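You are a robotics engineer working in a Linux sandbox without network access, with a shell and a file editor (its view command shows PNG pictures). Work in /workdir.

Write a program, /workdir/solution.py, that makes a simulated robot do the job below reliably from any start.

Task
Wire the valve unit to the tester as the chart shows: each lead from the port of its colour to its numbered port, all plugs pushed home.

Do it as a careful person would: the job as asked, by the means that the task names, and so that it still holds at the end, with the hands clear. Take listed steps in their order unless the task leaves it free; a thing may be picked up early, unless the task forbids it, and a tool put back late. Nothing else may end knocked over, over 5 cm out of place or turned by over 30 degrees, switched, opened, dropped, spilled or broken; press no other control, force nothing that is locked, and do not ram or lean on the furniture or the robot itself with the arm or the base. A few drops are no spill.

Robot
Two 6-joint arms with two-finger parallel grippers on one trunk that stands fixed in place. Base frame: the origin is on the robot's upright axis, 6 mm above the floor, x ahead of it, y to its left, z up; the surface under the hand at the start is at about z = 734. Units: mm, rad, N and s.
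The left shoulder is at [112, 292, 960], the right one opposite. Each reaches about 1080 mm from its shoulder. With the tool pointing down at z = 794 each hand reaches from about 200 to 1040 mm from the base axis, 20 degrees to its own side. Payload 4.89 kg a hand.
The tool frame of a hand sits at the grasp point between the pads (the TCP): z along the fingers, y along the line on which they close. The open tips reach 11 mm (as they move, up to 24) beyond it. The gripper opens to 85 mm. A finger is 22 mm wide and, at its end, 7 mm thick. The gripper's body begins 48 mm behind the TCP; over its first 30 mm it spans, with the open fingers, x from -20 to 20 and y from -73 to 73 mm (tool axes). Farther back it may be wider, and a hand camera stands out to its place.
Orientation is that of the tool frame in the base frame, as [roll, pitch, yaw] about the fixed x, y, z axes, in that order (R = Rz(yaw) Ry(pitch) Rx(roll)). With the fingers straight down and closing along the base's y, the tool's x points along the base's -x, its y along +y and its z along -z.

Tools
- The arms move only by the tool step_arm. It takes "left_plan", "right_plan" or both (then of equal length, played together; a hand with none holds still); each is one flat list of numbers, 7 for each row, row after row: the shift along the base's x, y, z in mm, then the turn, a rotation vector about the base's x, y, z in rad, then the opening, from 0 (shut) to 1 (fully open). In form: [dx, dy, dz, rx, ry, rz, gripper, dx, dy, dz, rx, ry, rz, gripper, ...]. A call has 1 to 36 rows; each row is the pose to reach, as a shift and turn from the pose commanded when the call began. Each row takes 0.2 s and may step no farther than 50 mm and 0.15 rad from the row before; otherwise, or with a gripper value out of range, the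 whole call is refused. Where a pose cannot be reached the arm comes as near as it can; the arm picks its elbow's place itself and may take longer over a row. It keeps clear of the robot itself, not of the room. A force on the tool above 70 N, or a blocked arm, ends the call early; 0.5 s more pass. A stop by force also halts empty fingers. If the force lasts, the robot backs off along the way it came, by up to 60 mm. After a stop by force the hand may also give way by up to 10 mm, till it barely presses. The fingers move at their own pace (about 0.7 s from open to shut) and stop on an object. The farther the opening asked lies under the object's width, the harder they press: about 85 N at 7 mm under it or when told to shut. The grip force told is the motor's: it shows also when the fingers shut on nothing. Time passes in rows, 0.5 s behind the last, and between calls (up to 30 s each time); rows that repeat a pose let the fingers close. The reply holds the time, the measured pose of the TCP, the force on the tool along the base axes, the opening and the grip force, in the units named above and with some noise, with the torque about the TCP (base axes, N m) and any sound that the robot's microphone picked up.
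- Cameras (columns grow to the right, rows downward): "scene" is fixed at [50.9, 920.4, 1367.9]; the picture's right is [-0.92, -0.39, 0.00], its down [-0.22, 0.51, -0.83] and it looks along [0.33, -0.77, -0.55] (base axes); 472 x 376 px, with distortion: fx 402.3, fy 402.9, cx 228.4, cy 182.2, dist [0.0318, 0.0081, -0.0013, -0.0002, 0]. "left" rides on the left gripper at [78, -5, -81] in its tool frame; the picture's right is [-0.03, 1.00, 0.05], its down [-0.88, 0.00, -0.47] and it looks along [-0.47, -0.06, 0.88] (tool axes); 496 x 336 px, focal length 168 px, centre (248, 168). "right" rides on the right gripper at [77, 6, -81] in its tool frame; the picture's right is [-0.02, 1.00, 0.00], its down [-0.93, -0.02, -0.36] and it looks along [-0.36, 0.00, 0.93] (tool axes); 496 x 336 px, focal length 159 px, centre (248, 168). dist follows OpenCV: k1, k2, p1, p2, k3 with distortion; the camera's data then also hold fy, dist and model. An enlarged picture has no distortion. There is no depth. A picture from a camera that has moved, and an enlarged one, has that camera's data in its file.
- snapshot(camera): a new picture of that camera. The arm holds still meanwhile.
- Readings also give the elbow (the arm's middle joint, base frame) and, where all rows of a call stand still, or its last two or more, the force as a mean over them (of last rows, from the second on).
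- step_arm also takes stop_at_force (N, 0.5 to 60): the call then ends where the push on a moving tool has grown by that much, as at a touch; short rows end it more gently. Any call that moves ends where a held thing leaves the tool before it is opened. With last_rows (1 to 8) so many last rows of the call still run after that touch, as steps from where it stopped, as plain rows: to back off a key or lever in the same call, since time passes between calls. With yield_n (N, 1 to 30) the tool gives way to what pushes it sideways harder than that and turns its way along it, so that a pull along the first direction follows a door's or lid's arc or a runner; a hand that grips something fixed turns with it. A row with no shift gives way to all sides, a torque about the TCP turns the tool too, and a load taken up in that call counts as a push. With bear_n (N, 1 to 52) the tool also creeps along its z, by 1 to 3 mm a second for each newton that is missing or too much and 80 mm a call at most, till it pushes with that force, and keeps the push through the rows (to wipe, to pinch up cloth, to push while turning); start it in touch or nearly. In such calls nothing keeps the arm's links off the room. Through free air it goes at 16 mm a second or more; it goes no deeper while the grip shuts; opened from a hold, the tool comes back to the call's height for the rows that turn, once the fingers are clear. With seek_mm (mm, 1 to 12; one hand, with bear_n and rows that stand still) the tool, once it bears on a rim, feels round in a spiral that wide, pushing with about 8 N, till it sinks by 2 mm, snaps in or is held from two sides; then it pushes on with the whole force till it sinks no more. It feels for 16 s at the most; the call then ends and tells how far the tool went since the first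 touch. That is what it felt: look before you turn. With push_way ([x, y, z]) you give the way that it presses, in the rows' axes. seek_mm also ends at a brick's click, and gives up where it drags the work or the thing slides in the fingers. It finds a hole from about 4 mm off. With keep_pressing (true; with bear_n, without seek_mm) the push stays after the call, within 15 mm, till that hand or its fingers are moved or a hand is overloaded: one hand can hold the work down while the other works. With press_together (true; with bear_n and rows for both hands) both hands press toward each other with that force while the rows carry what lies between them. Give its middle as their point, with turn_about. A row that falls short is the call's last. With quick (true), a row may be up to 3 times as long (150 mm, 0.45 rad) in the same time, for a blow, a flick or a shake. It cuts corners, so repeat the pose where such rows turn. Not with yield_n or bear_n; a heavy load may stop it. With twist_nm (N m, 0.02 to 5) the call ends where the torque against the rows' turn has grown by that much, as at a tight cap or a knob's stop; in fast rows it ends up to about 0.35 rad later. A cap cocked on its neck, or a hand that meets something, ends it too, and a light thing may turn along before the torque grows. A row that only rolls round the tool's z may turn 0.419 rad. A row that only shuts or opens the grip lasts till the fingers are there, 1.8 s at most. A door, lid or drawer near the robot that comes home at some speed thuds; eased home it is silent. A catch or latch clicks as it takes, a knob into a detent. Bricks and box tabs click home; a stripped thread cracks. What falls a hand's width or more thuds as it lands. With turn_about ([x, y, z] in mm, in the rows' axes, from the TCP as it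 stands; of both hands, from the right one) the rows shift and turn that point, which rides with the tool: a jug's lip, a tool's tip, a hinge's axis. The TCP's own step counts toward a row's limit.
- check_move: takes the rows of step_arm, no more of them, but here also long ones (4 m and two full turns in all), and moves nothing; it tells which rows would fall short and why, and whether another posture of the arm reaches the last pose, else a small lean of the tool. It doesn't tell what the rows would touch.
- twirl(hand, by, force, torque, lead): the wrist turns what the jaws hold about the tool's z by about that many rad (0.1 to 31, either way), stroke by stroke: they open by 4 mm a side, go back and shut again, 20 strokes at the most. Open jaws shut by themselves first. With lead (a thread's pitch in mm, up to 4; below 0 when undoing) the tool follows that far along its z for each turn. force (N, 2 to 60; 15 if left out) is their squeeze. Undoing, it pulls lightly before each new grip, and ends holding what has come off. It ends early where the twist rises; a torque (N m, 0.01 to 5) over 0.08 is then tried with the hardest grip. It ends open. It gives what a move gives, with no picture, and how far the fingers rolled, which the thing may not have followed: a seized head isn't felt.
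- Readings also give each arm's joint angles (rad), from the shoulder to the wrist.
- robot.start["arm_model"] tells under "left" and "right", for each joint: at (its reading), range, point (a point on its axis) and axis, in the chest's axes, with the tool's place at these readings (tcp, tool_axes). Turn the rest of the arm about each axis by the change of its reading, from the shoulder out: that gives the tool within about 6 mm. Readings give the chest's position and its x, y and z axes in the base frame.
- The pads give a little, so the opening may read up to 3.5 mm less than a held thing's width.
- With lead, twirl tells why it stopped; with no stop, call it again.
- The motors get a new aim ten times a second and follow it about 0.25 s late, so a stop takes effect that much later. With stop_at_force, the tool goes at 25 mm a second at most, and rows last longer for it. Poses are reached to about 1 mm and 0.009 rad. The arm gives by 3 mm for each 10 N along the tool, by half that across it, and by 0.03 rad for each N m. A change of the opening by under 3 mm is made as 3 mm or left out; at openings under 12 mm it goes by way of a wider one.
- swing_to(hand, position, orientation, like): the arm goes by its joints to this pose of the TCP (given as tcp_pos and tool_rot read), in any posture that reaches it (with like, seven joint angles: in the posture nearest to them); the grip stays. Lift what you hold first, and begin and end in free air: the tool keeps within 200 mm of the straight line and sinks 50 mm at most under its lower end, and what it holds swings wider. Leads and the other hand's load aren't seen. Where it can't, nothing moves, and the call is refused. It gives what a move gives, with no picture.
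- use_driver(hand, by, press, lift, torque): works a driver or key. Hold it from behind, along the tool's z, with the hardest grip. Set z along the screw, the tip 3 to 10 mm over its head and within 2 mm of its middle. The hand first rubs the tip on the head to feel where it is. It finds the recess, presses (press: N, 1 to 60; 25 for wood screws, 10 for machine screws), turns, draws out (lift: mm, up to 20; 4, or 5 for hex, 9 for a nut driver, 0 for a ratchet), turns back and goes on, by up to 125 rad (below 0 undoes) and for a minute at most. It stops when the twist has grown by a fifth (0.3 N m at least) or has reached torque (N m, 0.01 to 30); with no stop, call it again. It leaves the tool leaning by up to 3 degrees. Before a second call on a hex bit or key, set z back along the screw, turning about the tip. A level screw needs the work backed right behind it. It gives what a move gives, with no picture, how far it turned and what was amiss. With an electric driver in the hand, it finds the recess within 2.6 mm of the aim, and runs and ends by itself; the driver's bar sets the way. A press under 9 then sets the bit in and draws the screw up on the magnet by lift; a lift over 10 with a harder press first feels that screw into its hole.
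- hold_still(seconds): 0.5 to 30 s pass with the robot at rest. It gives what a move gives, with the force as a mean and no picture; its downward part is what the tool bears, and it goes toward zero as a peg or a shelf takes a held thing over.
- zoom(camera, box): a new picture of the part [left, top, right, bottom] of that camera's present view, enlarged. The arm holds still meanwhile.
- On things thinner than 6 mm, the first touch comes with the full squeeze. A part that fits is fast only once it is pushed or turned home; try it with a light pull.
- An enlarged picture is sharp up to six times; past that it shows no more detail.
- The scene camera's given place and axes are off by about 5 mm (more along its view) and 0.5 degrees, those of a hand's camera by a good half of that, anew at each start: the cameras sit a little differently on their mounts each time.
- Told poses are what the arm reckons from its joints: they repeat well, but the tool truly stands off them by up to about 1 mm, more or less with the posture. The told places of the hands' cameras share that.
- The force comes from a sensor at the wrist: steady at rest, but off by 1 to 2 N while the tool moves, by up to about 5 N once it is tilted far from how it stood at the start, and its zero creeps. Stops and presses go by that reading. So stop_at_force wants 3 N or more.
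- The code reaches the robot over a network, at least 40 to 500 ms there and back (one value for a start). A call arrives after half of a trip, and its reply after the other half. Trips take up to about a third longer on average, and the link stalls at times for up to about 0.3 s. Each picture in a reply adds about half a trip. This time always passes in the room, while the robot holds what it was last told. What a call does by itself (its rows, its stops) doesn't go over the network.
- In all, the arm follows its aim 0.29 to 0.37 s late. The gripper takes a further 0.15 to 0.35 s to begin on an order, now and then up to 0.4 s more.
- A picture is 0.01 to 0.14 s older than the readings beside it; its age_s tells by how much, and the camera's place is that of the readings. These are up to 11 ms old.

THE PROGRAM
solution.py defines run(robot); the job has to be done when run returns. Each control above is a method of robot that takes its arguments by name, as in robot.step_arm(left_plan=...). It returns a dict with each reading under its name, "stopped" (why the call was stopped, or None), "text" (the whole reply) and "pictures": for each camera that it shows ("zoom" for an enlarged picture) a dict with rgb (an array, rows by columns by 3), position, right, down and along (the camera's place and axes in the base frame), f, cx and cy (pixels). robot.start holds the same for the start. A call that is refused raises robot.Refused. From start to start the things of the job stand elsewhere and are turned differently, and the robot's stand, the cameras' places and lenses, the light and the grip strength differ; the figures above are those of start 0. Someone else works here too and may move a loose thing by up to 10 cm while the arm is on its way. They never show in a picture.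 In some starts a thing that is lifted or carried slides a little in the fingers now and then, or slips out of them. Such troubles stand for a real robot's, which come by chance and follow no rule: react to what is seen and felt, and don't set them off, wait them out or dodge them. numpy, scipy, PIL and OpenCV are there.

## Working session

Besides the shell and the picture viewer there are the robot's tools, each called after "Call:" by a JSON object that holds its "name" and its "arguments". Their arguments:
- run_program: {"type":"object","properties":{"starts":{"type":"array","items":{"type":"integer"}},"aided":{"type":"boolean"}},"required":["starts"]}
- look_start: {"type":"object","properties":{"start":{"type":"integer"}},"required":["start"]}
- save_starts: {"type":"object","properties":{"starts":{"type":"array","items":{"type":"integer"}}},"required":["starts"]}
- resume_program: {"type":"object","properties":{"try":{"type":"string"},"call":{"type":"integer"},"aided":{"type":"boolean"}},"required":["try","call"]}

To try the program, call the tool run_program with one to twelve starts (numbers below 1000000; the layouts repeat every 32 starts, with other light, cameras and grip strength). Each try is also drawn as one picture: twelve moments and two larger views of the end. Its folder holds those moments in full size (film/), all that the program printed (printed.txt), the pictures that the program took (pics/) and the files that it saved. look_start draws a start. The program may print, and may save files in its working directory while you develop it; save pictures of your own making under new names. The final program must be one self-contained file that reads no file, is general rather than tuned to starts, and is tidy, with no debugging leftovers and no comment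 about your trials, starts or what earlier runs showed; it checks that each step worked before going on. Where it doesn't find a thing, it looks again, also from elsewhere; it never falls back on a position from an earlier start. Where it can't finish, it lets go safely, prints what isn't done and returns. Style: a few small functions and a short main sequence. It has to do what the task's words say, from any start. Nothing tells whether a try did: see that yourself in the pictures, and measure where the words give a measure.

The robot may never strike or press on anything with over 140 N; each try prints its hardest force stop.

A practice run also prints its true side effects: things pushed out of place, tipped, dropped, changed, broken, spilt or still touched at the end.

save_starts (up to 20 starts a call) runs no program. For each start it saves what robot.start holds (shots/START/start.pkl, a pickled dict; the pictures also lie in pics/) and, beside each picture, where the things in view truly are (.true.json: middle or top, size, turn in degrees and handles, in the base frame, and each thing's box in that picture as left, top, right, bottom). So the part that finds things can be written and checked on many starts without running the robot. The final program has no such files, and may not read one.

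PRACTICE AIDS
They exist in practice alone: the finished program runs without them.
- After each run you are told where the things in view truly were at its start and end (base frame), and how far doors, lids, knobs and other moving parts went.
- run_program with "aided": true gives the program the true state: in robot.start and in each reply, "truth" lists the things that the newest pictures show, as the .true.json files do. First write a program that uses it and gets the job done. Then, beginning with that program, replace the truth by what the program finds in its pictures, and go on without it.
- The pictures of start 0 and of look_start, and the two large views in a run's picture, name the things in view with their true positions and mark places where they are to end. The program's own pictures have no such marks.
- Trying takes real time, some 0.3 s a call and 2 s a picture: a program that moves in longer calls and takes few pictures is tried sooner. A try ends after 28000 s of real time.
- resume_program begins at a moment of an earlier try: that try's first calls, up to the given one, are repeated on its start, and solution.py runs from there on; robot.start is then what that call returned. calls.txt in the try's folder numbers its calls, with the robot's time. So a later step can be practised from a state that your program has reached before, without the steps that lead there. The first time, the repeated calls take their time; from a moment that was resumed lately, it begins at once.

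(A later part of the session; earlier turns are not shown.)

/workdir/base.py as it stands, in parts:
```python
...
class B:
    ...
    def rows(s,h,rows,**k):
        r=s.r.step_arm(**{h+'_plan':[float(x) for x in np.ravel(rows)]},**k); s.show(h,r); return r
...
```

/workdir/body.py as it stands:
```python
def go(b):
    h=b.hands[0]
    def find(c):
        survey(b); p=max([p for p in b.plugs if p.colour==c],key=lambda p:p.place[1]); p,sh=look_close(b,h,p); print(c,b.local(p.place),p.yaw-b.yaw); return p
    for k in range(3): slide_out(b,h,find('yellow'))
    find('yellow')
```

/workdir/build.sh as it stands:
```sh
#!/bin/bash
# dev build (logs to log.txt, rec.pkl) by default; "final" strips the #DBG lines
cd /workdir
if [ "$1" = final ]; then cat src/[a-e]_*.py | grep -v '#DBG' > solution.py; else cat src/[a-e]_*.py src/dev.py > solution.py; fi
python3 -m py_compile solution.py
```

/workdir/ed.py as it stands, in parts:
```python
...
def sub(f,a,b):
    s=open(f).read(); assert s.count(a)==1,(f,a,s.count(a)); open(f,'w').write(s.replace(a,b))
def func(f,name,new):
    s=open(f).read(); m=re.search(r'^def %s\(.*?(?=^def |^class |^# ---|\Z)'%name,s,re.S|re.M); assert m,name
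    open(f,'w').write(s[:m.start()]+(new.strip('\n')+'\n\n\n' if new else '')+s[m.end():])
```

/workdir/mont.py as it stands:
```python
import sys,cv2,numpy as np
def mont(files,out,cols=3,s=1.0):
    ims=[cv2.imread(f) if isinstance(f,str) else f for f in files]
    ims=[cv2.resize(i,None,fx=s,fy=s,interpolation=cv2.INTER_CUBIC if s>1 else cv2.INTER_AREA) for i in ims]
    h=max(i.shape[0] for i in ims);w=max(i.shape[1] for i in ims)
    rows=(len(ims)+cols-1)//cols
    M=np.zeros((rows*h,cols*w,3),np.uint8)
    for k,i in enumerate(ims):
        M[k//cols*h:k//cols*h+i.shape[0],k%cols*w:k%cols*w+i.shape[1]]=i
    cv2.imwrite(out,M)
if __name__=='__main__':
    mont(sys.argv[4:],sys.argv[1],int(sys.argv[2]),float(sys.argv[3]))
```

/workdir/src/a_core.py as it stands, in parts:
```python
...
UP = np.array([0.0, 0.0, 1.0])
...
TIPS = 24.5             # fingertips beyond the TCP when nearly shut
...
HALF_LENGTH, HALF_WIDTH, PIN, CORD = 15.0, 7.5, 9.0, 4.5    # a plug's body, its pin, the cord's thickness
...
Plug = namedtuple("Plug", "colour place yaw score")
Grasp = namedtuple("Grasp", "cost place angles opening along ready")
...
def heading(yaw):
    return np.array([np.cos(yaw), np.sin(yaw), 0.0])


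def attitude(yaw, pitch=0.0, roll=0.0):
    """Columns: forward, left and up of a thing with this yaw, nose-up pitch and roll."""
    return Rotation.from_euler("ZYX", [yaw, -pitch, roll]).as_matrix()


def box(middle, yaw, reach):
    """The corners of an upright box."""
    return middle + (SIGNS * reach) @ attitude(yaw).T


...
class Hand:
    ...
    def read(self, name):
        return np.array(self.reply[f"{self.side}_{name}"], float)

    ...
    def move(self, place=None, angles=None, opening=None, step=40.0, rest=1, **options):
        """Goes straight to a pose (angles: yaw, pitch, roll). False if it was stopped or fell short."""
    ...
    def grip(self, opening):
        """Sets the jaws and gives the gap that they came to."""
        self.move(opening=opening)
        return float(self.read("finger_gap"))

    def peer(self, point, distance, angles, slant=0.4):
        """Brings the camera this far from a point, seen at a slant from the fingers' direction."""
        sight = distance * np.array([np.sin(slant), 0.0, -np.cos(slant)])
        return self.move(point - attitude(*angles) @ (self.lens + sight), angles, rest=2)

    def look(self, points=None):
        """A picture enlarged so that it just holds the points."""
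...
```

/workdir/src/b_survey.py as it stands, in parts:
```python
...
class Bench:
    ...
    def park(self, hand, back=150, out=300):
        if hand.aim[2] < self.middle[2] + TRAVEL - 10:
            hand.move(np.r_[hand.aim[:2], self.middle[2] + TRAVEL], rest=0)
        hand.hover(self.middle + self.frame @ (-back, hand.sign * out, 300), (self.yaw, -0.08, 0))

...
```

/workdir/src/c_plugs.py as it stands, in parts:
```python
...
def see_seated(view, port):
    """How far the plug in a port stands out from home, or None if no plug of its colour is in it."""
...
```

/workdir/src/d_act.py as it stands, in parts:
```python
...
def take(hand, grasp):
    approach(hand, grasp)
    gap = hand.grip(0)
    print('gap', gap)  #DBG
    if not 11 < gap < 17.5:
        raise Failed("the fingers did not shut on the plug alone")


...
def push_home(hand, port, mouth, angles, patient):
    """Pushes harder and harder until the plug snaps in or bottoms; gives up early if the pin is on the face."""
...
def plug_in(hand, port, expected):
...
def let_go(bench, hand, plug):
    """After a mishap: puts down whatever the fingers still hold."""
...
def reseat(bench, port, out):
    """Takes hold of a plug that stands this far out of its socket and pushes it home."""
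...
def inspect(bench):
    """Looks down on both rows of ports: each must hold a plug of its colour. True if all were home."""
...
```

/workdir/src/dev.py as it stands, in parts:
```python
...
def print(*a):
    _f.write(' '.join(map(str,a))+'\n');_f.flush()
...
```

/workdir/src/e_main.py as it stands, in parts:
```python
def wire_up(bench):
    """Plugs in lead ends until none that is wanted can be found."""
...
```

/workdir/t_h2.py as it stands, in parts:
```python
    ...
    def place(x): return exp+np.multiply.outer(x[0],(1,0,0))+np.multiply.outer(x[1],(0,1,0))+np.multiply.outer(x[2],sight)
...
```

```bash
cd /workdir && cat src/d_act.py; cat src/e_main.py; cat src/dev.py
```

```text
# ---------------------------------------------------------------- picking up

def gripper_points(opening):
    """Points on the outside of the gripper and its camera, from between the fingertips."""
    heights = np.arange(0, 131, 5.0)
    half = opening / 2
    wide = np.interp(heights, (0, 12, 38, 50, 70, 93, 110), (half + 8, half + 13, half + 14, half + 31, 55, 66, 50))
    deep = np.interp(heights, (0, 35, 40, 70, 93, 110), (11, 11, 14, 18, 20, 38))
    body = [np.c_[a * deep, b * wide, heights] for a in (-1, 0, 1) for b in np.linspace(-1, 1, 9)]
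    return np.vstack(body + [box(np.array([-78, 0, 112]), 0.0, (20, 22, 18))])


def height_map(bench, plug, sheet):
    """How high the things round a plug stand over the bench, and where other leads lie."""
    near = np.abs((sheet.points - plug.place) @ attitude(plug.yaw) + (2, 0, 0))
    others = np.any([colour_mask(sheet.rgb, colour, 0.3) for colour in LEADS if colour != plug.colour], axis=0)
    own = colour_mask(sheet.rgb, plug.colour) | (dark_mask(sheet.rgb) & (bench.room(sheet.points) > 25))
    things = (others | (own & ~(near < (20, 9, 9)).all(-1))) & (bench.local(sheet.points)[..., 0] > -325)
    tall = sheet.thick_parts(things, 8) > 0
    if (others & (near < (26, 5, 9)).all(-1)).sum() * sheet.grain ** 2 > 12:    # a cord lies across the plug
        tall |= others
    for other in bench.plugs:
        if other.colour != plug.colour:
            tall |= np.linalg.norm(sheet.points - other.place - (HALF_LENGTH + 4) * heading(other.yaw), axis=-1) < 7
    return np.where(tall, 2 * HALF_WIDTH, CORD * things), others


def fits(bench, hand, tips, angles, opening):
    """Whether the hand, with its fingertips here, keeps clear of the units and of its own arm's column."""
    frame = attitude(*angles)
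    return hand.radius(tips + WRIST * frame[:, 2]) > NEAREST and bench.room(tips + gripper_points(opening) @ frame.T).min() > 1.5


def best_in_reach(hand, grasps):
    for grasp in sorted(grasps, key=lambda grasp: grasp.cost)[:40]:
        if hand.reaches([grasp.place + back * attitude(*grasp.angles)[:, 2] for back in (TRAVEL - TIPS, 0)], grasp.angles):
            print('grasp', 'cost %.0f' % grasp.cost, np.array(grasp.angles), grasp.opening, grasp.along, grasp.ready)  #DBG
            return grasp
    return None


def plan_grasp(bench, hand, plug, sheet, luck):
    """The best hold on a plug: one that is ready for plugging in if there is room, else any to draw it out by."""
    heights, others = height_map(bench, plug, sheet)
    grasps = []
    for along, (roll, height, play) in itertools.product((-3, 0, -7, 5, -11, 10, -15, 15), HOLDS):
        point, opening = plug.place + along * heading(plug.yaw), 2 * (HALF_WIDTH + play)
        x, y = np.meshgrid(np.arange(-12.5, 13), np.arange(-opening / 2 - 9, opening / 2 + 9.5))
        under = point + np.dstack([x, y, 0 * x]) @ attitude(plug.yaw).T
        in_way = sheet.sample(heights, under) > height + y * np.sin(roll) - 0.5
        in_way &= (np.abs(y) > HALF_WIDTH + 2.5) | (sheet.sample(others, under) > 0.5)
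        for pitch in (0, 0.3, -0.3, 0.6, -0.6):
            angles, lift = (hand.nearest_yaw(plug.yaw, point), pitch, roll), 11 * np.sin(pitch)
            tips = np.r_[point[:2], bench.top[hand] + height + abs(lift)] + lift * heading(plug.yaw)
            if fits(bench, hand, tips, angles, opening):
                ready = -8 < along < 1 and pitch == roll == 0 and height < 7
                cost = in_way.sum() + 0.3 * abs(along + 3) + 2 * height - play + 20 * abs(roll) + 15 * abs(pitch)
                cost += 12 * (not ready) + luck()
                grasps.append(Grasp(cost, tips + TIPS * attitude(*angles)[:, 2], angles, opening, along, ready))
    return best_in_reach(hand, grasps)


def plan_press(bench, hand, plug, luck):
    """The best way to set the shut fingertips on a plug: flat if there is room, else by their lowest edge."""
    leans = (0, 0.2, -0.2, 0.4, -0.4, 0.6, -0.6)
    poses = [(*pose, 0) for pose in itertools.product((0, np.pi / 2, -np.pi / 2), leans, leans)]
    presses = []
    for along, (yaw, pitch, roll, back) in itertools.product((0, -9, 9), poses + [(0, 0, 0, i) for i in range(1, 15)]):
        angles = (bench.yaw + yaw, pitch, roll)
        frame = attitude(*angles)
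        tips = plug.place + along * heading(plug.yaw) + HALF_WIDTH * UP + frame @ (11 * np.sign(pitch) - back, 7 * np.sign(roll), 0)
        if fits(bench, hand, tips, angles, 0):
            cost = abs(along) + 5 * abs(yaw) + 60 * (abs(pitch) + abs(roll)) + 0.7 * back + luck()
            presses.append(Grasp(cost, tips + TIPS * frame[:, 2], angles, 0, along, False))
    return best_in_reach(hand, presses)


def approach(hand, grasp):
    axis = attitude(*grasp.angles)[:, 2]
    hand.move(grasp.place + (TRAVEL - TIPS) * axis, grasp.angles, grasp.opening, rest=0)
    hand.move(grasp.place + 30 * axis, grasp.angles, step=25, rest=0)
    if not hand.move(grasp.place, grasp.angles, step=3, stop_at_force=6):
        if np.linalg.norm(hand.aim - grasp.place) > 4.5:
            raise Failed("the fingers met something on the way down")
        hand.move(hand.aim + 1.2 * UP)


def take(hand, grasp):
    approach(hand, grasp)
    gap = hand.grip(0)
    print('gap', gap)  #DBG
    if not 11 < gap < 17.5:
        raise Failed("the fingers did not shut on the plug alone")


def free_spot(bench, hand, near, plug=None):
    """A clear place on the bench near a point, with room for the hand and within reach of a plug's cord."""
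    sheet = bench.sheets[bench.hands[int(bench.local(near)[1] < 0)]]
    colours = [colour for colour in LEADS if not plug or colour != plug.colour]
    clear = ndimage.distance_transform_edt(~np.any([colour_mask(sheet.rgb, c, 0.18) for c in colours], axis=0)) * sheet.grain
    points, clear = sheet.points[::5, ::5], clear[::5, ::5]
    ahead, aside, _ = np.moveaxis(bench.local(points), -1, 0)
    way = np.linalg.norm(points - near, axis=-1)
    cost = way - 10 * np.minimum(clear, 42) - 10 * np.minimum(bench.room(points + 48 * UP), 85)
    cost += 1e4 * ((ahead > -40) | (ahead < -240) | (np.abs(aside) > 460) | (hand.radius(points) < NEAREST + 35))
    if plug:
        end = other_end(bench, plug)
        cost += 30 * np.maximum(0, np.linalg.norm(points - end, axis=-1) - max(500, np.linalg.norm(near - end))) + 1e3 * (way < 40)
    return points.reshape(-1, 3)[cost.argmin()]


def feel_bench(bench, hand):
    """The bench's height, by a touch with the fingertips."""
    spot = free_spot(bench, hand, bench.middle + bench.frame @ (-130, hand.sign * 280, 0))
    spot = np.r_[spot[:2], bench.top[hand] + TIPS]
    hand.move(spot + 120 * UP, (bench.yaw, 0, 0), 15, rest=0)
    hand.move(spot + 12 * UP, rest=0)
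    hand.move(spot - 10 * UP, step=1.2, stop_at_force=5)
    print('bench', hand.read("tcp_pos")[2] - TIPS, bench.top[hand])  #DBG
    if not hand.reply["stopped"]:
        raise Failed("the bench top was not felt")
    return hand.read("tcp_pos")[2] - TIPS


def carry(hand, place, angles=None):
    """Moves what is held, minding the pull on its cord."""
    if not hand.move(place, angles, step=20, stop_at_force=10) and hand.reply["stopped"]:
        raise Failed("the lead caught or slipped on the way")


def lay_down(bench, hand, place, yaw, pitch=0.0):
    """Lowers what is held until it meets the bench, and lets go."""
    hand.move(np.r_[place[:2], hand.aim[2]], (yaw, pitch, 0), step=20, stop_at_force=10, rest=0)
    height = TIPS * np.cos(pitch) + 11 * abs(np.sin(pitch)) + 2.5
    hand.move(np.r_[hand.aim[:2], bench.top[hand] + height], step=4, stop_at_force=4)
    hand.grip(float(hand.read("finger_gap")) + 12)


def draw_out(bench, hand, plug, grasp):
    """Takes a plug that is held awkwardly to a clear place, to pick it up anew there."""
    place = grasp.place + free_spot(bench, hand, plug.place, plug) - plug.place
    print('draw out', bench.local(place)[:2].round())  #DBG
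    carry(hand, hand.aim + 20 * attitude(*grasp.angles)[:, 2])
    carry(hand, np.r_[place[:2], hand.aim[2]])
    lay_down(bench, hand, place, *grasp.angles[:2])


def slide_out(bench, hand, plug, press):
    """Sets the fingertips on a plug that cannot be gripped and slides it toward a clear place."""
    way, out = free_spot(bench, hand, plug.place, plug) - plug.place, -heading(bench.yaw)
    ways = [way * min(1.0, 80 / np.linalg.norm(way))]
    if press.angles[1:] == (0, 0) and (press.place - plug.place - press.along * heading(plug.yaw)) @ out > 7.5:
        ways = [length * (0.26 * out - heading(plug.yaw)) for length in (50, 25)]    # pressed at its edge, it slides only lengthwise
    tips = press.place - TIPS * attitude(*press.angles)[:, 2]
    clear = [way for way in ways if all(fits(bench, hand, p, press.angles, 0) for p in np.linspace(tips, tips + way, 12))]
    approach(hand, press)
    pressing = {"bear_n": 6, "keep_pressing": True, "push_way": [0, 0, -1]}
    hand.move(rest=5, **pressing)
    print('slide', (clear[0] if clear else 60 * out) @ bench.frame, hand.read('tcp_pos') - press.place)  #DBG
    hand.move(hand.aim + (clear[0] if clear else 60 * out), step=2, **pressing)
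    hand.move(hand.aim + 70 * attitude(*press.angles)[:, 2], rest=0)


# ---------------------------------------------------------------- plugging in

def line_up(hand, port, expected):
    """Looks at the held plug; gives the TCP's place and angles that put its pin's tip at the socket's mouth."""
    middle, pitch = see_held(hand, expected)
    if not (-2 < middle[0] < 13 and middle[2] > -TIPS - 2 and abs(pitch) < 0.2):
        raise Failed("the plug has slid in the fingers")
    angles = (port.yaw, 0.02 - pitch, 0)
    return port.place - attitude(*angles) @ (middle + attitude(0, pitch) @ (HALF_LENGTH + PIN, 0, 0)), angles


def push_home(hand, port, mouth, angles, patient):
    """Pushes harder and harder until the plug snaps in or bottoms; gives up early if the pin is on the face."""
    way, heard = heading(port.yaw), hand.heard
    for force in (24, 36, 48, 58):
        hand.move(mouth + (PIN + 2 + GIVE * force) * way, angles, step=1.6, stop_at_force=force)
        depth, heard = (hand.read("tcp_pos") - mouth) @ way, heard + hand.heard
        print('push', force, '%.1f' % depth, heard)  #DBG
        if "snap" in heard and depth > PIN - 3:
            break
        if depth < (2.0 if patient else 2.5) and (force > 24 or not patient):
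            return False
    hand.move(hand.aim + GIVE * min(0.0, hand.read("ft_force") @ way) * way)
    return depth > PIN - (3 if "snap" in heard else 1)


def plug_in(hand, port, expected):
    way = heading(port.yaw)
    before = port.place - 48 * way - expected[2] * UP
    carry(hand, hand.aim + 30 * UP)
    lift = before + 30 * UP
    carry(hand, np.r_[hand.aim[:2], lift[2]] + min(0.0, (before - hand.aim) @ way - 45) * way)
    carry(hand, lift - 45 * way, (port.yaw, 0, 0))
    carry(hand, lift - 20 * way)
    for feeling in (False, True, True):
        hand.move(lift - 20 * way, rest=2)
        mouth, angles = line_up(hand, port, expected)
        carry(hand, mouth - 12 * way + 25 * UP, angles)
        carry(hand, mouth - (4 if feeling else 8) * way)
        if feeling:
            hand.move(bear_n=14, seek_mm=5, push_way=way.tolist(), rest=2)
            tip = hand.read("tcp_pos") + attitude(*hand.read_angles()) @ ((port.place - mouth) @ attitude(*angles))
            mouth = mouth + (tip - port.place) - ((tip - port.place) @ way) * way
        if push_home(hand, port, mouth, angles, feeling):
            hand.grip(27)
            return
        hand.move(mouth - 15 * way, step=2)
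        carry(hand, lift)
    raise Failed("the plug did not go home")


def connect(bench, port, plug):
    """One go at a port: plugs it, or first brings the plug to where it can be taken well."""
    hand = port.hand
    port.tries += 1
    across = -hand.sign * bench.local(plug.place)[1]
    if across > -60:
        bench.park(bench.hands[hand is bench.hands[0]], out=min(400 + across, 650))
    plug, sheet = look_close(bench, hand, plug)
    luck = functools.partial(np.random.default_rng(port.tries).uniform, 0, 20 * port.misses)    # varies a hold that missed
    grasp = plan_grasp(bench, hand, plug, sheet, luck)
    cramped = not grasp or (grasp.cost > 45 and port.tries % 3)
    press = plan_press(bench, hand, plug, luck) if cramped else None
    port.misses += 1
    if press:
        slide_out(bench, hand, plug, press)
        port.misses = 0
    elif not grasp:
        raise Failed("there is no room to take hold of the plug")
    else:
        take(hand, grasp)
        port.misses = 0
        if grasp.ready:
            plug_in(hand, port, np.array([-grasp.along, 0, bench.top[hand] + HALF_WIDTH - hand.read("tcp_pos")[2]]))
            port.home = True
        else:
            draw_out(bench, hand, plug, grasp)


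def let_go(bench, hand, plug):
    """After a mishap: puts down whatever the fingers still hold."""
    if hand.opening == 0 and hand.read("finger_gap") > 0.6 and hand.aim[2] > bench.top[hand] + TIPS + 12:
        here = np.r_[hand.aim[:2], plug.place[2]]
        lay_down(bench, hand, free_spot(bench, hand, here, plug), hand.angles[0])
    elif hand.opening == 0:
        hand.grip(float(hand.read("finger_gap")) + 12)
    hand.move(hand.aim + 50 * attitude(*hand.angles)[:, 2], rest=0)


def reseat(bench, port, out):
    """Takes hold of a plug that stands this far out of its socket and pushes it home."""
    hand, way, angles = port.hand, heading(port.yaw), (port.yaw, 0, 0)
    mouth = port.place - (PIN + HALF_LENGTH + 3) * way + (TIPS - 6) * UP
    try:
        take(hand, Grasp(0, mouth + (PIN - out) * way, angles, 27, -3, True))
        port.home = push_home(hand, port, mouth, angles, True)
    except Failed as trouble:
        print(f"The {port.colour} plug in the {port.owner} is loose: {trouble}.")
    hand.grip(27)
    bench.park(hand)


def inspect(bench):
    """Looks down on both rows of ports: each must hold a plug of its colour. True if all were home."""
    good = True
    for owner, row in bench.rows.items():
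        ports = [port for port in bench.ports if port.owner == owner]
        hand, yaw = ports[0].hand, ports[0].yaw
        hand.peer(row[2] - HALF_LENGTH * heading(yaw), 190, (yaw, 0, 0), slant=0.05)
        view = hand.look(box(row[2] - HALF_LENGTH * heading(yaw), yaw, (50, 125, 0)))
        for port in ports:
            out = see_seated(view, port)
            port.home = out is not None and out < 1.5
            good &= port.home
            if out is not None and not port.home:
                reseat(bench, port, out)
        bench.park(hand)
    return good


def wire_up(bench):
    """Plugs in lead ends until none that is wanted can be found."""
    while not all(port.home for port in bench.ports):
        for back, out in ((150, 300), (230, 380), (90, 220)):
            survey(bench, back, out)
            pair = choose_next(bench)
            if pair:
                break
        else:
            return
        port, plug = pair
        print('== next', port.owner[0], port.colour, '#%d' % bench.hands[0].robot.n, bench.local(plug.place)[:2].round(), ' '.join('%s(%d,%d|%.2f)' % (p.colour[0], *bench.local(p.place)[:2], p.score) for p in bench.plugs))  #DBG
        _keep(bench)  #DBG
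        try:
            connect(bench, port, plug)
        except Failed as trouble:
            print(f"The {port.colour} plug for the {port.owner} needs another go: {trouble}.")
            port.misses += 1
            let_go(bench, port.hand, plug)
        bench.park(port.hand)


def run(robot):
    try:
        bench = Bench(robot)
        print(' '.join(p.colour for p in bench.ports), bench.middle, round(bench.yaw, 2))  #DBG
        survey(bench)
        bench.top = {hand: feel_bench(bench, hand) for hand in bench.hands}
    except Failed as trouble:
        print(f"Nothing is wired: {trouble}.")
        return
    for _ in range(4):
        wire_up(bench)
        if inspect(bench):
            print("All five leads are wired as the chart shows.")
            return
    print("Not plugged in: " + ", ".join(f"{p.colour} at the {p.owner}" for p in bench.ports if not p.home) + ".")

import pickle as _pk, traceback as _tb
CAP=1400
_f=open('log.txt','w')
def print(*a):
    _f.write(' '.join(map(str,a))+'\n');_f.flush()
np.set_printoptions(precision=2,suppress=True,linewidth=200)
class _Rec:
    def __init__(s,r):
        s._r=r; s.start=r.start; s.Refused=r.Refused; s.log=[('start',{},dict(r.start))]; s.n=0
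    def __getattr__(s,name):
        def f(**k):
            r=getattr(s._r,name)(**k); s.log.append((name,k,dict(r))); s.n+=1
            if r.get('clock',0)>CAP: raise RuntimeError('dev time cap')
            if name=='step_arm':
                h='left' if 'left_plan' in k else 'right'
                std=('stopped','text','clock','truth','pictures','chest position','chest axes')
                print('  #%d'%s.n,'F%s'%k.get('stop_at_force',''),r.get('clock'),h[0],*[r.get(h+q) for q in ('_tcp_pos','_tool_rot','_ft_force','_finger_gap','_gripper_force')],(r['stopped'] or '')[:90],{a:str(v)[:110] for a,v in r.items() if a not in std and not a.startswith(('left_','right_','stopped in')) and 'joints allow' not in a} or '')
            else: print('  #%d'%s.n,name,k if name=='zoom' else r['text'][:200].replace('\n',' | '))
            return r
        return f
def _keep(b):
    H=lambda h:{k:v for k,v in vars(h).items() if k not in ('robot','reply')}
    _pk.dump(dict(hands=[H(h) for h in b.hands],ports=[{**vars(p),'hand':p.hand.side} for p in b.ports],top=[b.top[h] for h in b.hands],**{k:getattr(b,k) for k in ('yaw','frame','middle','rows')}),open('state%d.pkl'%b.hands[0].robot.n,'wb'))
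_run=run
def run(robot):
    rec=_Rec(robot)
    try: _run(rec)
    except Exception: print(_tb.format_exc())
    finally: _pk.dump(rec.log,open('rec.pkl','wb'))
```

```bash
cd /workdir && cat mkres.py; cat ed.py; cat lg.py; ls runs/015_start17; tail -30 runs/015_start17/log.txt | cut -c1-220; tail -5 runs/015_start17/calls.txt
```

```text
# mkres.py state.pkl body.py : builds a solution.py that resumes with a saved state; body defines go(bench)
import sys,glob,base64
src=''.join(open(f).read() for f in sorted(glob.glob('src/[a-e]_*.py')))
src+='''
import pickle,base64
def run(robot):
    d=pickle.loads(base64.b64decode(%r)); b=Bench.__new__(Bench); b.hands=[]
    for h in d['hands']:
        H=Hand.__new__(Hand); vars(H).update(h); H.robot=robot; b.hands.append(H)
    r=robot.hold_still(seconds=0.5)
    for H in b.hands: H.reply=r
    b.ports=[]
    for p in d['ports']:
        P=Port(*[None]*5); vars(P).update(p); P.hand=b.hands[p['hand']=='right']; b.ports.append(P)
    b.top=dict(zip(b.hands,d['top'])); b.sheets={}; b.plugs=[]
    for k in ('yaw','frame','middle','rows'): setattr(b,k,d[k])
    go(b)
'''%base64.b64encode(open(sys.argv[1],'rb').read())
open('solution.py','w').write(src+open(sys.argv[2]).read()+open('src/dev.py').read())
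import re
A,B,C,D,M=('src/%s.py'%n for n in ('a_core','b_survey','c_plugs','d_act','e_main'))
def sub(f,a,b):
    s=open(f).read(); assert s.count(a)==1,(f,a,s.count(a)); open(f,'w').write(s.replace(a,b))
def func(f,name,new):
    s=open(f).read(); m=re.search(r'^def %s\(.*?(?=^def |^class |^# ---|\Z)'%name,s,re.S|re.M); assert m,name
    open(f,'w').write(s[:m.start()]+(new.strip('\n')+'\n\n\n' if new else '')+s[m.end():])
import re,sys
# one token for uneventful goes, detail for the others
for r in sys.argv[1:]:
    if r=='-a': continue
    t=''.join(l for l in open(r+'/log.txt') if not l.startswith('  #'))
    t=re.sub(r'Traceback.*\n(?= *\w*Error: dev)','',t,flags=re.S); t=re.sub(r'np.float\d*|array','',t); t=re.sub(r'(\d\.\d\d)\d*',r'\1',t); t=re.sub(r' +',' ',t).replace('[ ','[').replace(' ]',']')
    t=re.sub(r'The \w+ plug for the [\w ]+ needs another go','FAIL',t)
    ins=re.findall(r'^inspect (\w) (\S+) (\S+) (\S+)',t,re.M); t=re.sub(r'^inspect.*\n','',t,flags=re.M)
    parts=t.split('== next '); print('\n###',r,'; '.join(l for l in parts[0].split('\n') if not l.startswith(('bench','chart','yellow red purple blue green red blue yellow green purple'))))
    for p in parts[1:]:
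        L=p.strip().split('\n'); head=L[0].split(']')[0]+']'; body=L[1:]
        tail=[l for l in body if l.startswith(('All five','Not plugged'))]; body=[l for l in body if l not in tail]
        held=[l for l in body if l.startswith('held')]
        calm=len(held)==1 and 'snap' in body[-1] and '-a' not in sys.argv and all(l.split()[0] in('grasp','gap','held','push') for l in body)
        if calm:
            o=[float(x) for x in held[0].split('off [')[1].split(']')[0].split()]
            calm=abs(o[0])<3 and abs(o[2])<3.5 and abs(o[3])<.12
        if calm: print('ok:'+head.split()[0]+head.split()[1][0]+body[-1].split()[1],end=' ')
        else: print('\n '+head,'; '.join(body))
        if tail: print(tail[0][:60])
    if ins: print(' inspect x%d last:'%(len(ins)//10),' '.join('%s/%s'%(i[1],i[3]) for i in ins[-10:]))
calls.txt
film
film.png
log.txt
pics
printed.txt
rec.pkl
solution.py
state108.pkl
state134.pkl
state160.pkl
state186.pkl
state212.pkl
state238.pkl
state264.pkl
state290.pkl
state311.pkl
state337.pkl
state64.pkl
state82.pkl
held [  3.22   0.03 -18.46] off [-0.17  0.04  0.6   0.01] 0.79
  #351 F10 666.0 r [480.6, -174.2, 836.2] [-3.14, 0.006, -3.128] [0.0, -0.5, 0.6] 14.7 89.3  
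  #352 F10 668.0 r [484.4, -174.1, 811.6] [-3.14, 0.006, -3.128] [0.2, -0.3, 1.2] 14.7 89.5  
  #353 F24 671.8 r [498.8, -173.6, 810.6] [3.138, 0.002, -3.128] [0.1, -0.5, -0.5] 14.7 89.8 stopped in row 16 (right hand): the force on the tool changed by as much as was asked; the 
push 24 6.1 
  #354 F36 674.5 r [498.9, -173.7, 810.6] [-3.14, 0.0, -3.121] [-2.6, 0.9, -0.9] 14.7 89.6 stopped in row 10 (right hand): the force on the tool changed by as much as was asked; the 
push 36 6.2 
  #355 F48 678.1 r [503.4, -173.6, 810.7] [-3.136, -0.011, -3.126] [-4.3, 1.6, 3.1] 14.7 89.4 stopped in row 15 (right hand): the force on the tool changed by as much as was asked; the {'heard': 'snap'}
push 48 10.7 snap
  #356 F 679.2 r [503.3, -173.6, 810.7] [-3.136, -0.009, -3.126] [-1.6, -0.1, 3.4] 14.7 89.6  
  #357 F 680.8 r [502.9, -173.6, 809.6] [-3.136, -0.009, -3.126] [-0.2, 0.0, 0.6] 27.3 0.0  
  #358 F 681.9 r [502.2, -173.8, 877.1] [-3.136, -0.007, -3.126] [0.3, -0.7, -0.2] 27.3 0.0  
  #359 F 684.2 r [371.0, -205.3, 1037.3] [-3.14, -0.08, -3.124] [0.6, 0.0, 0.3] 85.0 0.1  
  #360 F 687.0 l [572.3, 265.8, 901.4] [-3.141, -0.003, -3.126] [0.1, 0.4, 0.5] 85.0 0.0  
  #361 zoom {'camera': 'left', 'box': [108, 19, 365, 193]}
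inspect y -0.5 1.0 0.50
inspect r -0.2 1.0 0.50
inspect p -0.2 1.0 0.49
inspect b -0.0 1.0 0.55
inspect g -0.2 1.0 0.43
  #362 F 690.0 l [362.3, 394.1, 1037.8] [3.14, -0.078, -3.126] [0.8, -0.5, 0.3] 85.0 0.0  
  #363 F 692.5 r [574.8, -73.7, 901.7] [3.142, -0.005, -3.126] [-0.1, -0.2, 0.1] 85.0 0.1  
  #364 zoom {'camera': 'right', 'box': [113, 0, 386, 185]}
inspect r -0.8 1.0 0.49
inspect b -0.5 1.0 0.48
inspect y -0.2 1.0 0.50
inspect g -0.2 1.0 0.45
inspect p -0.8 1.0 0.48
  #365 F 695.4 r [370.8, -205.1, 1037.8] [3.14, -0.078, -3.126] [0.2, -0.1, 0.6] 85.0 0.1  
All five leads are wired as the chart shows.
361 687.1 s zoom
362 690.0 s step_arm
363 692.5 s step_arm
364 692.7 s zoom
365 695.4 s step_arm
```

```bash
cd /workdir && cat > body.py <<'E'

def go(bench):
    wire_up(bench)
    for port in (bench.ports[2], bench.ports[6]):
        hand, way, angles = port.hand, heading(port.yaw), (port.yaw, 0, 0)
        mouth = port.place - (PIN + HALF_LENGTH + 3) * way + (TIPS - 6) * UP
        take(hand, Grasp(0, mouth + PIN * way, angles, 27, -3, True))
        p0 = hand.read('tcp_pos')
        for k in range(14):
            hand.move(hand.aim - 1.5 * way, step=1)
            d = (p0 - hand.read('tcp_pos')) @ way
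            print('pulled', d, hand.read('ft_force'), hand.heard)
            if d > 4: break
        hand.move(hand.read('tcp_pos'))
        hand.grip(27)
        bench.park(hand)
    print('first', inspect(bench))
    print('second', inspect(bench))
    reseat(bench, bench.ports[4], 1.6)
    print('false loose', bench.ports[4].home)
    reseat(bench, bench.ports[8], 1.6)
    print('false loose', bench.ports[8].home)
    print('third', inspect(bench))
E
python3 mkres.py runs/015_start17/state337.pkl body.py
```

```text
(no output)
```

Call:
{"name": "resume_program", "arguments": {"try": "015_start17", "call": 337}}

```text
start 17: the program ran to its end; ended at 922 s after 151 calls; force stops 0; side effects: none; picture: runs/016_start17/film.png
truly, at the start (base frame, mm): red test lead middle [380.0, 32.0, 740.0]; red test plug middle [347.0, 312.0, 745.0], turned -102.0 degrees; red test plug middle [381.0, -256.0, 745.0], turned -62.0 degrees; blue test lead middle [243.0, 2.0, 740.0]; blue test plug middle [304.0, 298.0, 745.0], turned -90.0 degrees; blue test plug middle [322.0, -253.0, 745.0], turned -63.0 degrees; yellow test lead middle [470.0, 119.0, 741.0]; yellow test plug middle [474.0, 425.0, 745.0], turned -118.0 degrees; yellow test plug middle [477.0, -191.0, 745.0], turned -30.0 degrees; green test lead middle [457.0, 33.0, 740.0]; green test plug middle [427.0, 340.0, 745.0], turned -104.0 degrees; green test plug middle [444.0, -277.0, 745.0], turned 96.0 degrees; purple test lead middle [296.0, 137.0, 740.0]; purple test plug middle [280.0, 436.0, 745.0], turned -139.0 degrees; purple test plug middle [320.0, -156.0, 745.0], turned -56.0 degrees; lead chart middle [771.0, 143.0, 899.0], turned -88.0 degrees
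truly, at the end (base frame, mm): red test lead middle [394.0, 115.0, 759.0]; red test plug middle [503.0, 316.0, 794.0], turned 123.0 degrees; red test plug middle [507.0, 26.0, 794.0], turned 37.0 degrees; blue test lead middle [352.0, 88.0, 757.0]; blue test plug middle [505.0, 216.0, 793.0], turned 6.0 degrees; blue test plug middle [508.0, -24.0, 793.0], turned 61.0 degrees; yellow test lead middle [394.0, 144.0, 756.0]; yellow test plug middle [503.0, 366.0, 793.0], turned -104.0 degrees; yellow test plug middle [509.0, -74.0, 793.0], turned 171.0 degrees; green test lead middle [376.0, 63.0, 758.0]; green test plug middle [506.0, 166.0, 793.0], turned 91.0 degrees; green test plug middle [509.0, -124.0, 794.0], turned 32.0 degrees; purple test lead middle [393.0, 51.0, 767.0]; purple test plug middle [502.0, 266.0, 795.0], turned 175.0 degrees; purple test plug middle [510.0, -173.0, 793.0], turned 119.0 degrees
```

```bash
cd /workdir && grep -v '^  #' runs/016_start17/log.txt | cut -c1-160 | tr '\n' ';' | sed 's/inspect//g'
```

```text
== next v purple #5 [-203. -250.] p(-203,-249|0.99);grasp cost -2 [-1.71  0.    0.  ] 25.0 -3 True;gap 15.0;held [  3.19   0.2  -19.21] off [0.01 0.2  0.28 0.01] 0.8;push 24 5.6 ;push 36 8.7 ;push 48 10.8 snap;gap 15.0;pulled 0.0 [ 2.8 -2.3  0.9] ;pulled 0.09999015157918406 [ 6.9 -1.2  0.9] ;pulled 0.09999015157918406 [13.1 -1.9  0.8] ;pulled 0.19998030315842497 [15.6 -3.3  0.7] ;pulled 0.29997045473766587 [19.4 -2.7  0.9] ;pulled 0.30137387454833353 [23.6 -2.   0.6] ;pulled 0.5013541777067585 [30.1 -2.6 -1.1] ;pulled 0.49995075789609084 [32.5 -3.9 -1.8] ;pulled 0.5999409094752749 [36.3 -3.2 -2.8] ;pulled 0.7013344808651836 [40.3 -2.4 -4. ] ;pulled 4.398163249674909 [37.2 -2.7 -3.7] ;gap 15.0;pulled 0.10146548326468754 [3.9 0.7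 0.8] ;pulled 0.10146548326468754 [ 6.3 -0.2  1. ] ;pulled 0.10146548326468754 [11.1  1.7  1. ] ;pulled 0.20145458414604647 [17.6  1.5  0.6] ;pulled 0.3029200674107909 [21.1  3.2 -0.6] ;pulled 0.402909168292093 [23.5  1.8 -1. ] ;pulled 0.5014218867900665 [29.2  1.8 -2.6] ;pulled 0.6014109876713686 [32.9  3.  -3.8] ;pulled 0.7014000885527275 [37.2  4.7 -4.7] ;pulled 0.7014000885527275 [40.   3.4 -5.2] ;pulled 5.103873292098268 [32.1  2.5 -2.1] ; y -0.2 1.0 0.55; r -0.2 1.0 0.50; p 7.5 1.0 0.52;gap 15.0;push 24 1.8 ;push 36 1.8 ; b -0.0 1.0 0.55; g -0.0 1.0 0.46; r -0.8 1.0 0.51; b 7.2 1.0 0.42;gap 15.0;push 24 4.2 ;push 36 7.2 ;push 48 10.2 snap; y -0.2 1.0 0.50; g -0.0 1.0 0.44; p -0.2 1.0 0.50;first False; y -0.0 1.0 0.54; r -0.0 1.0 0.50; p 7.8 1.0 0.54;gap 15.0;push 24 2.3 ;push 36 2.5 ;push 48 3.2 ;push 58 4.0 ; b -0.0 1.0 0.53; g -0.0 1.0 0.41; r -0.5 1.0 0.51; b -0.5 1.0 0.46; y -0.2 1.0 0.51; g -0.2 1.0 0.45; p -0.5 1.0 0.49;second False;gap 15.0;push 24 7.9 ;push 36 8.5 ;push 48 8.5 ;push 58 8.5 ;false loose True;gap 15.0;push 24 7.5 ;push 36 7.6 ;push 48 7.7 ;push 58 8.1 ;false loose True; y -0.0 1.0 0.53; r -0.2 1.0 0.49; p 7.0 1.0 0.50;gap 15.0;push 24 2.6 ;push 36 4.9 ;push 48 6.7 ;push 58 8.2 ; b -0.0 1.0 0.51; g -0.5 1.0 0.45; r -1.0 1.0 0.49; b -0.8 1.0 0.46; y -0.5 1.0 0.47; g -0.8 1.0 0.49; p -0.8 1.0 0.49;third False;
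```

```bash
cd /workdir && grep -n 'inspect p 7' runs/016_start17/log.txt; awk '/inspect p 7/{c=16} c&&c--' runs/016_start17/log.txt | cut -c1-150
```

```text
101:inspect p 7.5 1.0 0.52
145:inspect p 7.8 1.0 0.54
215:inspect p 7.0 1.0 0.50
inspect p 7.5 1.0 0.52
  #68 F 753.1 l [489.0, 266.9, 927.4] [-3.141, 0.003, -3.131] [1.3, 0.3, 0.3] 27.3 0.0  
  #69 F 754.6 l [489.1, 266.7, 842.6] [3.14, 0.0, -3.131] [0.9, -0.1, 1.3] 27.3 0.1  
  #70 F6 757.8 l [488.8, 266.6, 812.5] [3.14, 0.0, -3.123] [0.7, 0.2, 0.8] 27.3 0.1  
  #71 F 759.5 l [488.8, 266.5, 812.5] [-3.142, 0.0, -3.123] [0.5, -0.1, 1.0] 15.0 89.9  
gap 15.0
  #72 F24 761.5 l [489.0, 266.5, 812.8] [-3.141, -0.008, -3.121] [-1.4, 0.4, 3.4] 15.0 89.6 stopped in row 7 (left hand): the force on the tool change
push 24 1.8 
  #73 F36 764.0 l [489.0, 266.5, 812.8] [3.138, -0.011, -3.129] [-4.0, -0.8, 2.5] 15.0 90.4 stopped in row 9 (left hand): the force on the tool change
push 36 1.8 
  #74 F 766.0 l [488.9, 266.5, 812.7] [3.138, -0.007, -3.129] [0.6, -0.2, 1.2] 27.3 0.1  
  #75 F 767.1 l [490.0, 266.8, 876.6] [-3.14, 0.005, -3.129] [0.6, 0.6, 0.4] 27.3 0.0  
  #76 F 769.6 l [362.9, 394.0, 1037.2] [3.141, -0.068, -3.128] [1.2, 0.2, 0.5] 85.0 0.1  
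inspect b -0.0 1.0 0.55
inspect g -0.0 1.0 0.46
  #77 F 771.0 l [363.5, 395.3, 1036.8] [3.141, -0.068, -3.128] [0.8, 0.0, 0.4] 85.0 0.0  
inspect p 7.8 1.0 0.54
  #94 F 803.5 l [488.9, 267.1, 927.2] [-3.141, 0.005, -3.131] [1.6, 0.1, 0.7] 26.9 0.0  
  #95 F 805.0 l [488.7, 266.7, 842.1] [-3.141, 0.005, -3.131] [0.8, 0.7, 1.4] 26.9 0.1  
  #96 F6 808.0 l [489.2, 266.9, 811.8] [-3.141, 0.005, -3.131] [1.1, 0.5, 1.3] 26.9 0.1  
  #97 F 809.7 l [489.1, 266.8, 811.8] [-3.141, 0.005, -3.122] [0.8, 0.4, 1.4] 15.0 89.9  
gap 15.0
  #98 F24 812.0 l [489.5, 266.6, 812.2] [3.135, -0.007, -3.119] [-1.4, 1.2, 1.1] 15.0 89.6 stopped in row 8 (left hand): the force on the tool changed
push 24 2.3 
  #99 F36 814.5 l [489.7, 266.5, 812.7] [3.138, -0.026, -3.126] [-3.7, 2.3, 4.4] 15.0 89.8 stopped in row 10 (left hand): the force on the tool change
push 36 2.5 
  #100 F48 817.6 l [490.4, 266.5, 813.6] [3.136, -0.056, -3.128] [-4.8, -0.5, 5.3] 15.0 90.2 stopped in row 13 (left hand): the force on the tool chan
push 48 3.2 
  #101 F58 821.1 l [491.2, 266.5, 814.2] [3.136, -0.071, -3.13] [-3.8, -0.1, 3.5] 14.7 89.8 stopped in row 14 (left hand): the force on the tool chang
push 58 4.0 
  #102 F 822.2 l [491.1, 266.5, 814.2] [3.136, -0.07, -3.128] [-0.7, 0.4, 3.6] 14.7 89.4  
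  #103 F 823.8 l [491.1, 266.6, 813.3] [3.136, -0.07, -3.128] [0.8, 0.0, 1.1] 27.3 0.1  
inspect p 7.0 1.0 0.50
  #136 F 890.9 l [489.7, 265.9, 927.4] [3.14, -0.002, -3.128] [1.1, 0.2, 0.5] 26.9 0.1  
  #137 F 892.5 l [489.7, 266.5, 841.6] [3.14, -0.002, -3.128] [0.8, 0.2, 0.9] 26.9 0.6  
  #138 F6 895.4 l [489.7, 266.5, 812.2] [3.14, -0.002, -3.128] [0.8, 0.0, 1.1] 26.9 0.1  
  #139 F 897.2 l [489.7, 266.4, 812.3] [3.141, -0.002, -3.128] [0.7, -0.6, 0.9] 15.0 89.5  
gap 15.0
  #140 F24 899.2 l [489.8, 266.3, 812.5] [3.136, -0.009, -3.126] [-2.6, 0.8, 3.2] 15.0 89.4 stopped in row 7 (left hand): the force on the tool change
push 24 2.6 
  #141 F36 901.7 l [492.1, 265.9, 813.8] [3.138, -0.022, -3.122] [0.8, 0.4, 4.9] 15.0 89.6 stopped in row 10 (left hand): the force on the tool change
push 36 4.9 
  #142 F48 905.0 l [493.9, 266.0, 814.1] [3.138, -0.04, -3.124] [-3.7, -1.4, 3.4] 14.7 89.9 stopped in row 13 (left hand): the force on the tool chang
push 48 6.7 
  #143 F58 908.5 l [495.4, 266.1, 814.1] [3.138, -0.054, -3.126] [-4.2, -1.1, 3.9] 14.7 89.5 stopped in row 14 (left hand): the force on the tool chan
push 58 8.2 
  #144 F 909.6 l [495.4, 266.1, 814.1] [3.138, -0.05, -3.126] [-0.5, -0.1, 3.2] 14.7 89.6  
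  #145 F 911.2 l [495.4, 266.0, 813.1] [3.134, -0.058, -3.124] [0.8, -0.2, 1.0] 27.3 0.1  
```

```bash
cd /workdir && ls runs/016_start17/pics | tail -20; cat off.py | head -60
```

```text
390_zoom.json
390_zoom.png
391_zoom.json
391_zoom.png
393_zoom.json
393_zoom.png
405_zoom.json
405_zoom.png
456_zoom.json
456_zoom.png
469_zoom.json
469_zoom.png
483_zoom.json
483_zoom.png
499_zoom.json
499_zoom.png
527_zoom.json
527_zoom.png
543_zoom.json
543_zoom.png
import pickle,glob,sys,os
for f in sorted(glob.glob('src/[a-e]_*.py')): exec(open(f).read())
from mont import mont
np.set_printoptions(precision=2,suppress=True,linewidth=200)
def bgr(x): return np.ascontiguousarray((np.clip(x,0,1)*255).astype(np.uint8)[...,::-1])
def zooms(r):
    log=pickle.load(open(r+'/rec.pkl','rb'))
    return [(i,k['camera'],x['pictures']['zoom']) for i,(n,k,x) in enumerate(log) if n=='zoom'],log
Z3=np.zeros(3)
def load_state(f):
    d=pickle.load(open(f,'rb')); b=Bench.__new__(Bench); b.hands=[]
    for h in d['hands']:
        H=Hand.__new__(Hand); vars(H).update(h); b.hands.append(H)
    b.ports=[]
    for p in d['ports']:
        P=Port.__new__(Port); vars(P).update(p); P.hand=b.hands[p['hand']=='right']; b.ports.append(P)
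    b.top=dict(zip(b.hands,d['top'])); b.sheets={}; b.plugs=[]
    for k in ('yaw','frame','middle','rows'): setattr(b,k,d[k])
    return b
def states(r): return sorted((int(f.split('state')[-1][:-4]),f) for f in glob.glob(r+'/state*.pkl'))
def held_pics(r):
    Zs,log=zooms(r); S=states(r); out=[]
    for i,c,p in Zs:
        q=log[i-1][2]
        if log[i-1][0]=='step_arm' and 11<q[c+'_finger_gap']<18 and q[c+'_gripper_force']>20:
            b=load_state([f for n,f in S if n<i][-1]); h=b.hands[c=='right']; h.reply=q
            T=[t for t in log[i][2].get('truth',[]) if 'plug' in t['name']]
            t=min(T,key=lambda t:np.linalg.norm(t['centre']-h.read('tcp_pos'))) if T else None
            out.append((i,h,View(p,h.gains,h.shift,h.turn),t))
    return out
```

```bash
cd /workdir && python3 -c "
import cv2,numpy as np
I=[cv2.imread('runs/016_start17/pics/%d_zoom.png'%i) for i in (456,483,527)]
print(I[0].shape)
h,w=I[0].shape[:2]
cv2.imwrite('v.png',np.hstack([cv2.resize(i[int(h*.2):int(h*.85),int(w*.3):int(w*.7)],None,fx=2.2,fy=2.2,interpolation=cv2.INTER_CUBIC) for i in I]))"
```

```text
(336, 496, 3)
```

View /workdir/v.png

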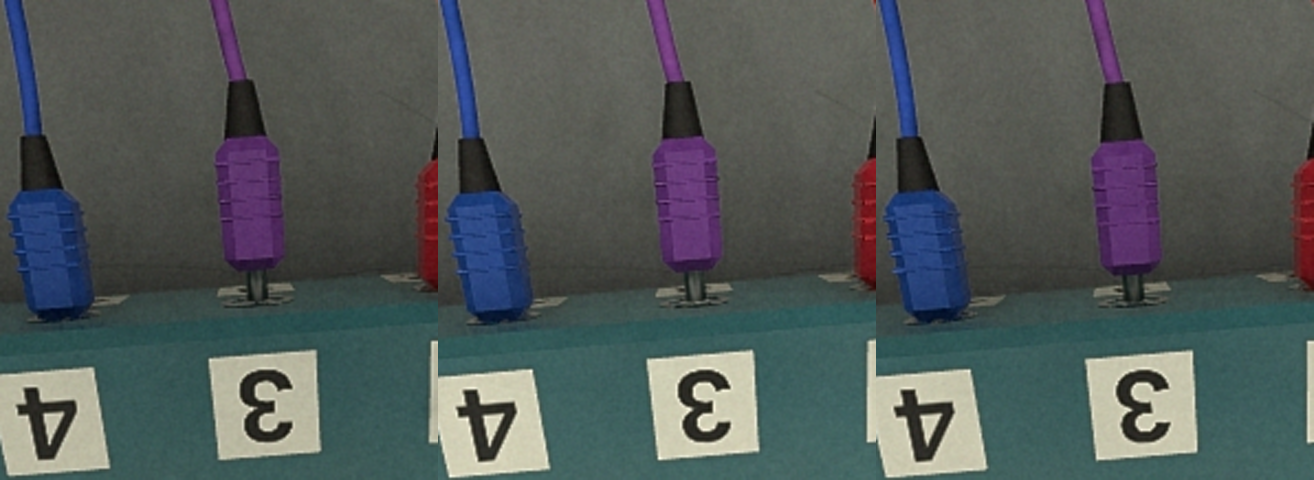

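```bash
cd /workdir && rm -rf src_bak3 && cp -r src src_bak3 && cat > e.py <<'E'
from ed import *
func(D,'reseat','''
def reseat(bench, port, out):
    """Pushes home a plug that stands this far out of its socket; if it jams, draws it out and plugs it in anew."""
    hand, way, angles, held = port.hand, heading(port.yaw), (port.yaw, 0, 0), np.array([3, 0, 6 - TIPS])
    mouth = port.place - attitude(port.yaw) @ held - (PIN + HALF_LENGTH) * way
    try:
        take(hand, Grasp(0, mouth + (PIN - out) * way, angles, 27, -held[0], True))
        if push_home(hand, port, mouth, angles, True):
            hand.grip(27)
        else:
            hand.move(mouth - 25 * way, angles, step=1.6)
            plug_in(hand, port, held)
        port.home = True
    except Failed as trouble:
        print(f"The {port.colour} plug in the {port.owner} is loose: {trouble}.")
        let_go(bench, hand, Plug(port.colour, np.r_[port.place[:2], bench.top[hand] + HALF_WIDTH], port.yaw, 0))
    bench.park(hand)
''')
func(D,'inspect','''
def inspect(bench):
    """Looks down on both rows of ports and reseats loose plugs. Gives the ports whose plug was not seen home."""
    amiss = []
    for owner, row in bench.rows.items():
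        ports = [port for port in bench.ports if port.owner == owner]
        hand, yaw = ports[0].hand, ports[0].yaw
        hand.peer(row[2] - HALF_LENGTH * heading(yaw), 190, (yaw, 0, 0), slant=0.05)
        view = hand.look(box(row[2] - HALF_LENGTH * heading(yaw), yaw, (50, 125, 0)))
        for port in ports:
            out = see_seated(view, port)
            port.home = out is not None and out < 1.5
            if not port.home:
                amiss.append(port)
                if out is not None:
                    reseat(bench, port, out)
        bench.park(hand)
    return amiss
''')
sub(M,'''        if inspect(bench):
''','''        amiss = inspect(bench)
        if not amiss:
''')
sub(M,'''print("Not plugged in: " + ", ".join(f"{p.colour} at the {p.owner}" for p in bench.ports if not p.home) + ".")''','''print("Not seen home: " + ", ".join(f"the {port.colour} plug at the {port.owner}" for port in amiss) + ".")''')
E
python3 e.py && sed -i "s/print('\(first\|second\|third\)', inspect(bench))/print('\1', len(inspect(bench)))/" body.py && python3 mkres.py runs/015_start17/state337.pkl body.py
```

```text
(no output)
```

Call:
{"name": "resume_program", "arguments": {"try": "015_start17", "call": 337}}

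```text
start 17: the program ran to its end; ended at 902 s after 140 calls; force stops 0; side effects: none; picture: runs/017_start17/film.png
truly, at the start (base frame, mm): red test lead middle [380.0, 32.0, 740.0]; red test plug middle [347.0, 312.0, 745.0], turned -102.0 degrees; red test plug middle [381.0, -256.0, 745.0], turned -62.0 degrees; blue test lead middle [243.0, 2.0, 740.0]; blue test plug middle [304.0, 298.0, 745.0], turned -90.0 degrees; blue test plug middle [322.0, -253.0, 745.0], turned -63.0 degrees; yellow test lead middle [470.0, 119.0, 741.0]; yellow test plug middle [474.0, 425.0, 745.0], turned -118.0 degrees; yellow test plug middle [477.0, -191.0, 745.0], turned -30.0 degrees; green test lead middle [457.0, 33.0, 740.0]; green test plug middle [427.0, 340.0, 745.0], turned -104.0 degrees; green test plug middle [444.0, -277.0, 745.0], turned 96.0 degrees; purple test lead middle [296.0, 137.0, 740.0]; purple test plug middle [280.0, 436.0, 745.0], turned -139.0 degrees; purple test plug middle [320.0, -156.0, 745.0], turned -56.0 degrees; lead chart middle [771.0, 143.0, 899.0], turned -88.0 degrees
truly, at the end (base frame, mm): red test lead middle [394.0, 115.0, 759.0]; red test plug middle [503.0, 316.0, 794.0], turned 121.0 degrees; red test plug middle [507.0, 26.0, 794.0], turned 37.0 degrees; blue test lead middle [352.0, 88.0, 757.0]; blue test plug middle [505.0, 216.0, 793.0], turned 6.0 degrees; blue test plug middle [508.0, -24.0, 793.0], turned 95.0 degrees; yellow test lead middle [394.0, 144.0, 756.0]; yellow test plug middle [503.0, 366.0, 793.0], turned -104.0 degrees; yellow test plug middle [509.0, -74.0, 793.0], turned 171.0 degrees; green test lead middle [376.0, 63.0, 758.0]; green test plug middle [506.0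, 166.0, 794.0], turned 130.0 degrees; green test plug middle [509.0, -124.0, 793.0], turned 47.0 degrees; purple test lead middle [393.0, 51.0, 766.0]; purple test plug middle [504.0, 266.0, 794.0], turned 155.0 degrees; purple test plug middle [510.0, -173.0, 793.0], turned 135.0 degrees
```

```bash
cd /workdir && grep -v '^  #' runs/017_start17/log.txt | grep -v pulled | cut -c1-160 | tr '\n' ';' | sed 's/inspect//g'
```

```text
== next v purple #5 [-204. -249.] p(-203,-249|0.98);grasp cost -2 [-1.71  0.    0.  ] 25.0 -3 True;gap 15.0;held [  4.25   0.07 -19.2 ] off [1.08 0.07 0.26 0.01] 0.8;push 24 6.7 ;push 36 7.0 ;push 48 11.0 snap;gap 14.7;gap 14.7; y -0.0 1.0 0.50; r -0.2 1.0 0.51; p 7.8 1.0 0.51;gap 15.0;push 24 1.8 ;push 36 2.0 ;held [  2.92   0.27 -20.67] off [-1.92  0.3   2.85 -0.  ] 0.78;push 24 3.9 ;push 36 8.3 ;push 48 10.4 snap; b -0.0 1.0 0.54; g -0.2 1.0 0.42; r -0.8 1.0 0.52; b 7.2 1.0 0.40;gap 15.0;push 24 2.9 ;push 36 8.4 ;push 48 10.4 snap; y -0.2 1.0 0.51; g -0.2 1.0 0.42; p -0.5 1.0 0.49;first 2; y -0.2 1.0 0.50; r -0.5 1.0 0.49; p -0.5 1.0 0.50; b -0.0 1.0 0.54; g -0.2 1.0 0.42; r -1.0 1.0 0.49; b -1.0 1.0 0.46; y -0.8 1.0 0.48; g -0.2 1.0 0.45; p -0.5 1.0 0.50;second 0;gap 15.0;push 24 7.7 ;push 36 7.9 ;push 48 8.1 ;push 58 8.3 ;false loose True;gap 14.7;push 24 8.5 ;push 36 8.8 ;push 48 8.8 ;push 58 8.7 ;false loose True; y -0.2 1.0 0.52; r -0.2 1.0 0.50; p -0.2 1.0 0.47; b -0.0 1.0 0.54; g -0.2 1.0 0.44; r -0.8 1.0 0.54; b -0.8 1.0 0.49; y -0.2 1.0 0.49; g -0.5 1.0 0.43; p -0.2 1.0 0.49;third 0;
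```

```bash
cd /workdir && ./build.sh && df -h /workdir | tail -1
```

```text
/dev/vda        252G  3.7G   78G   5% /
```

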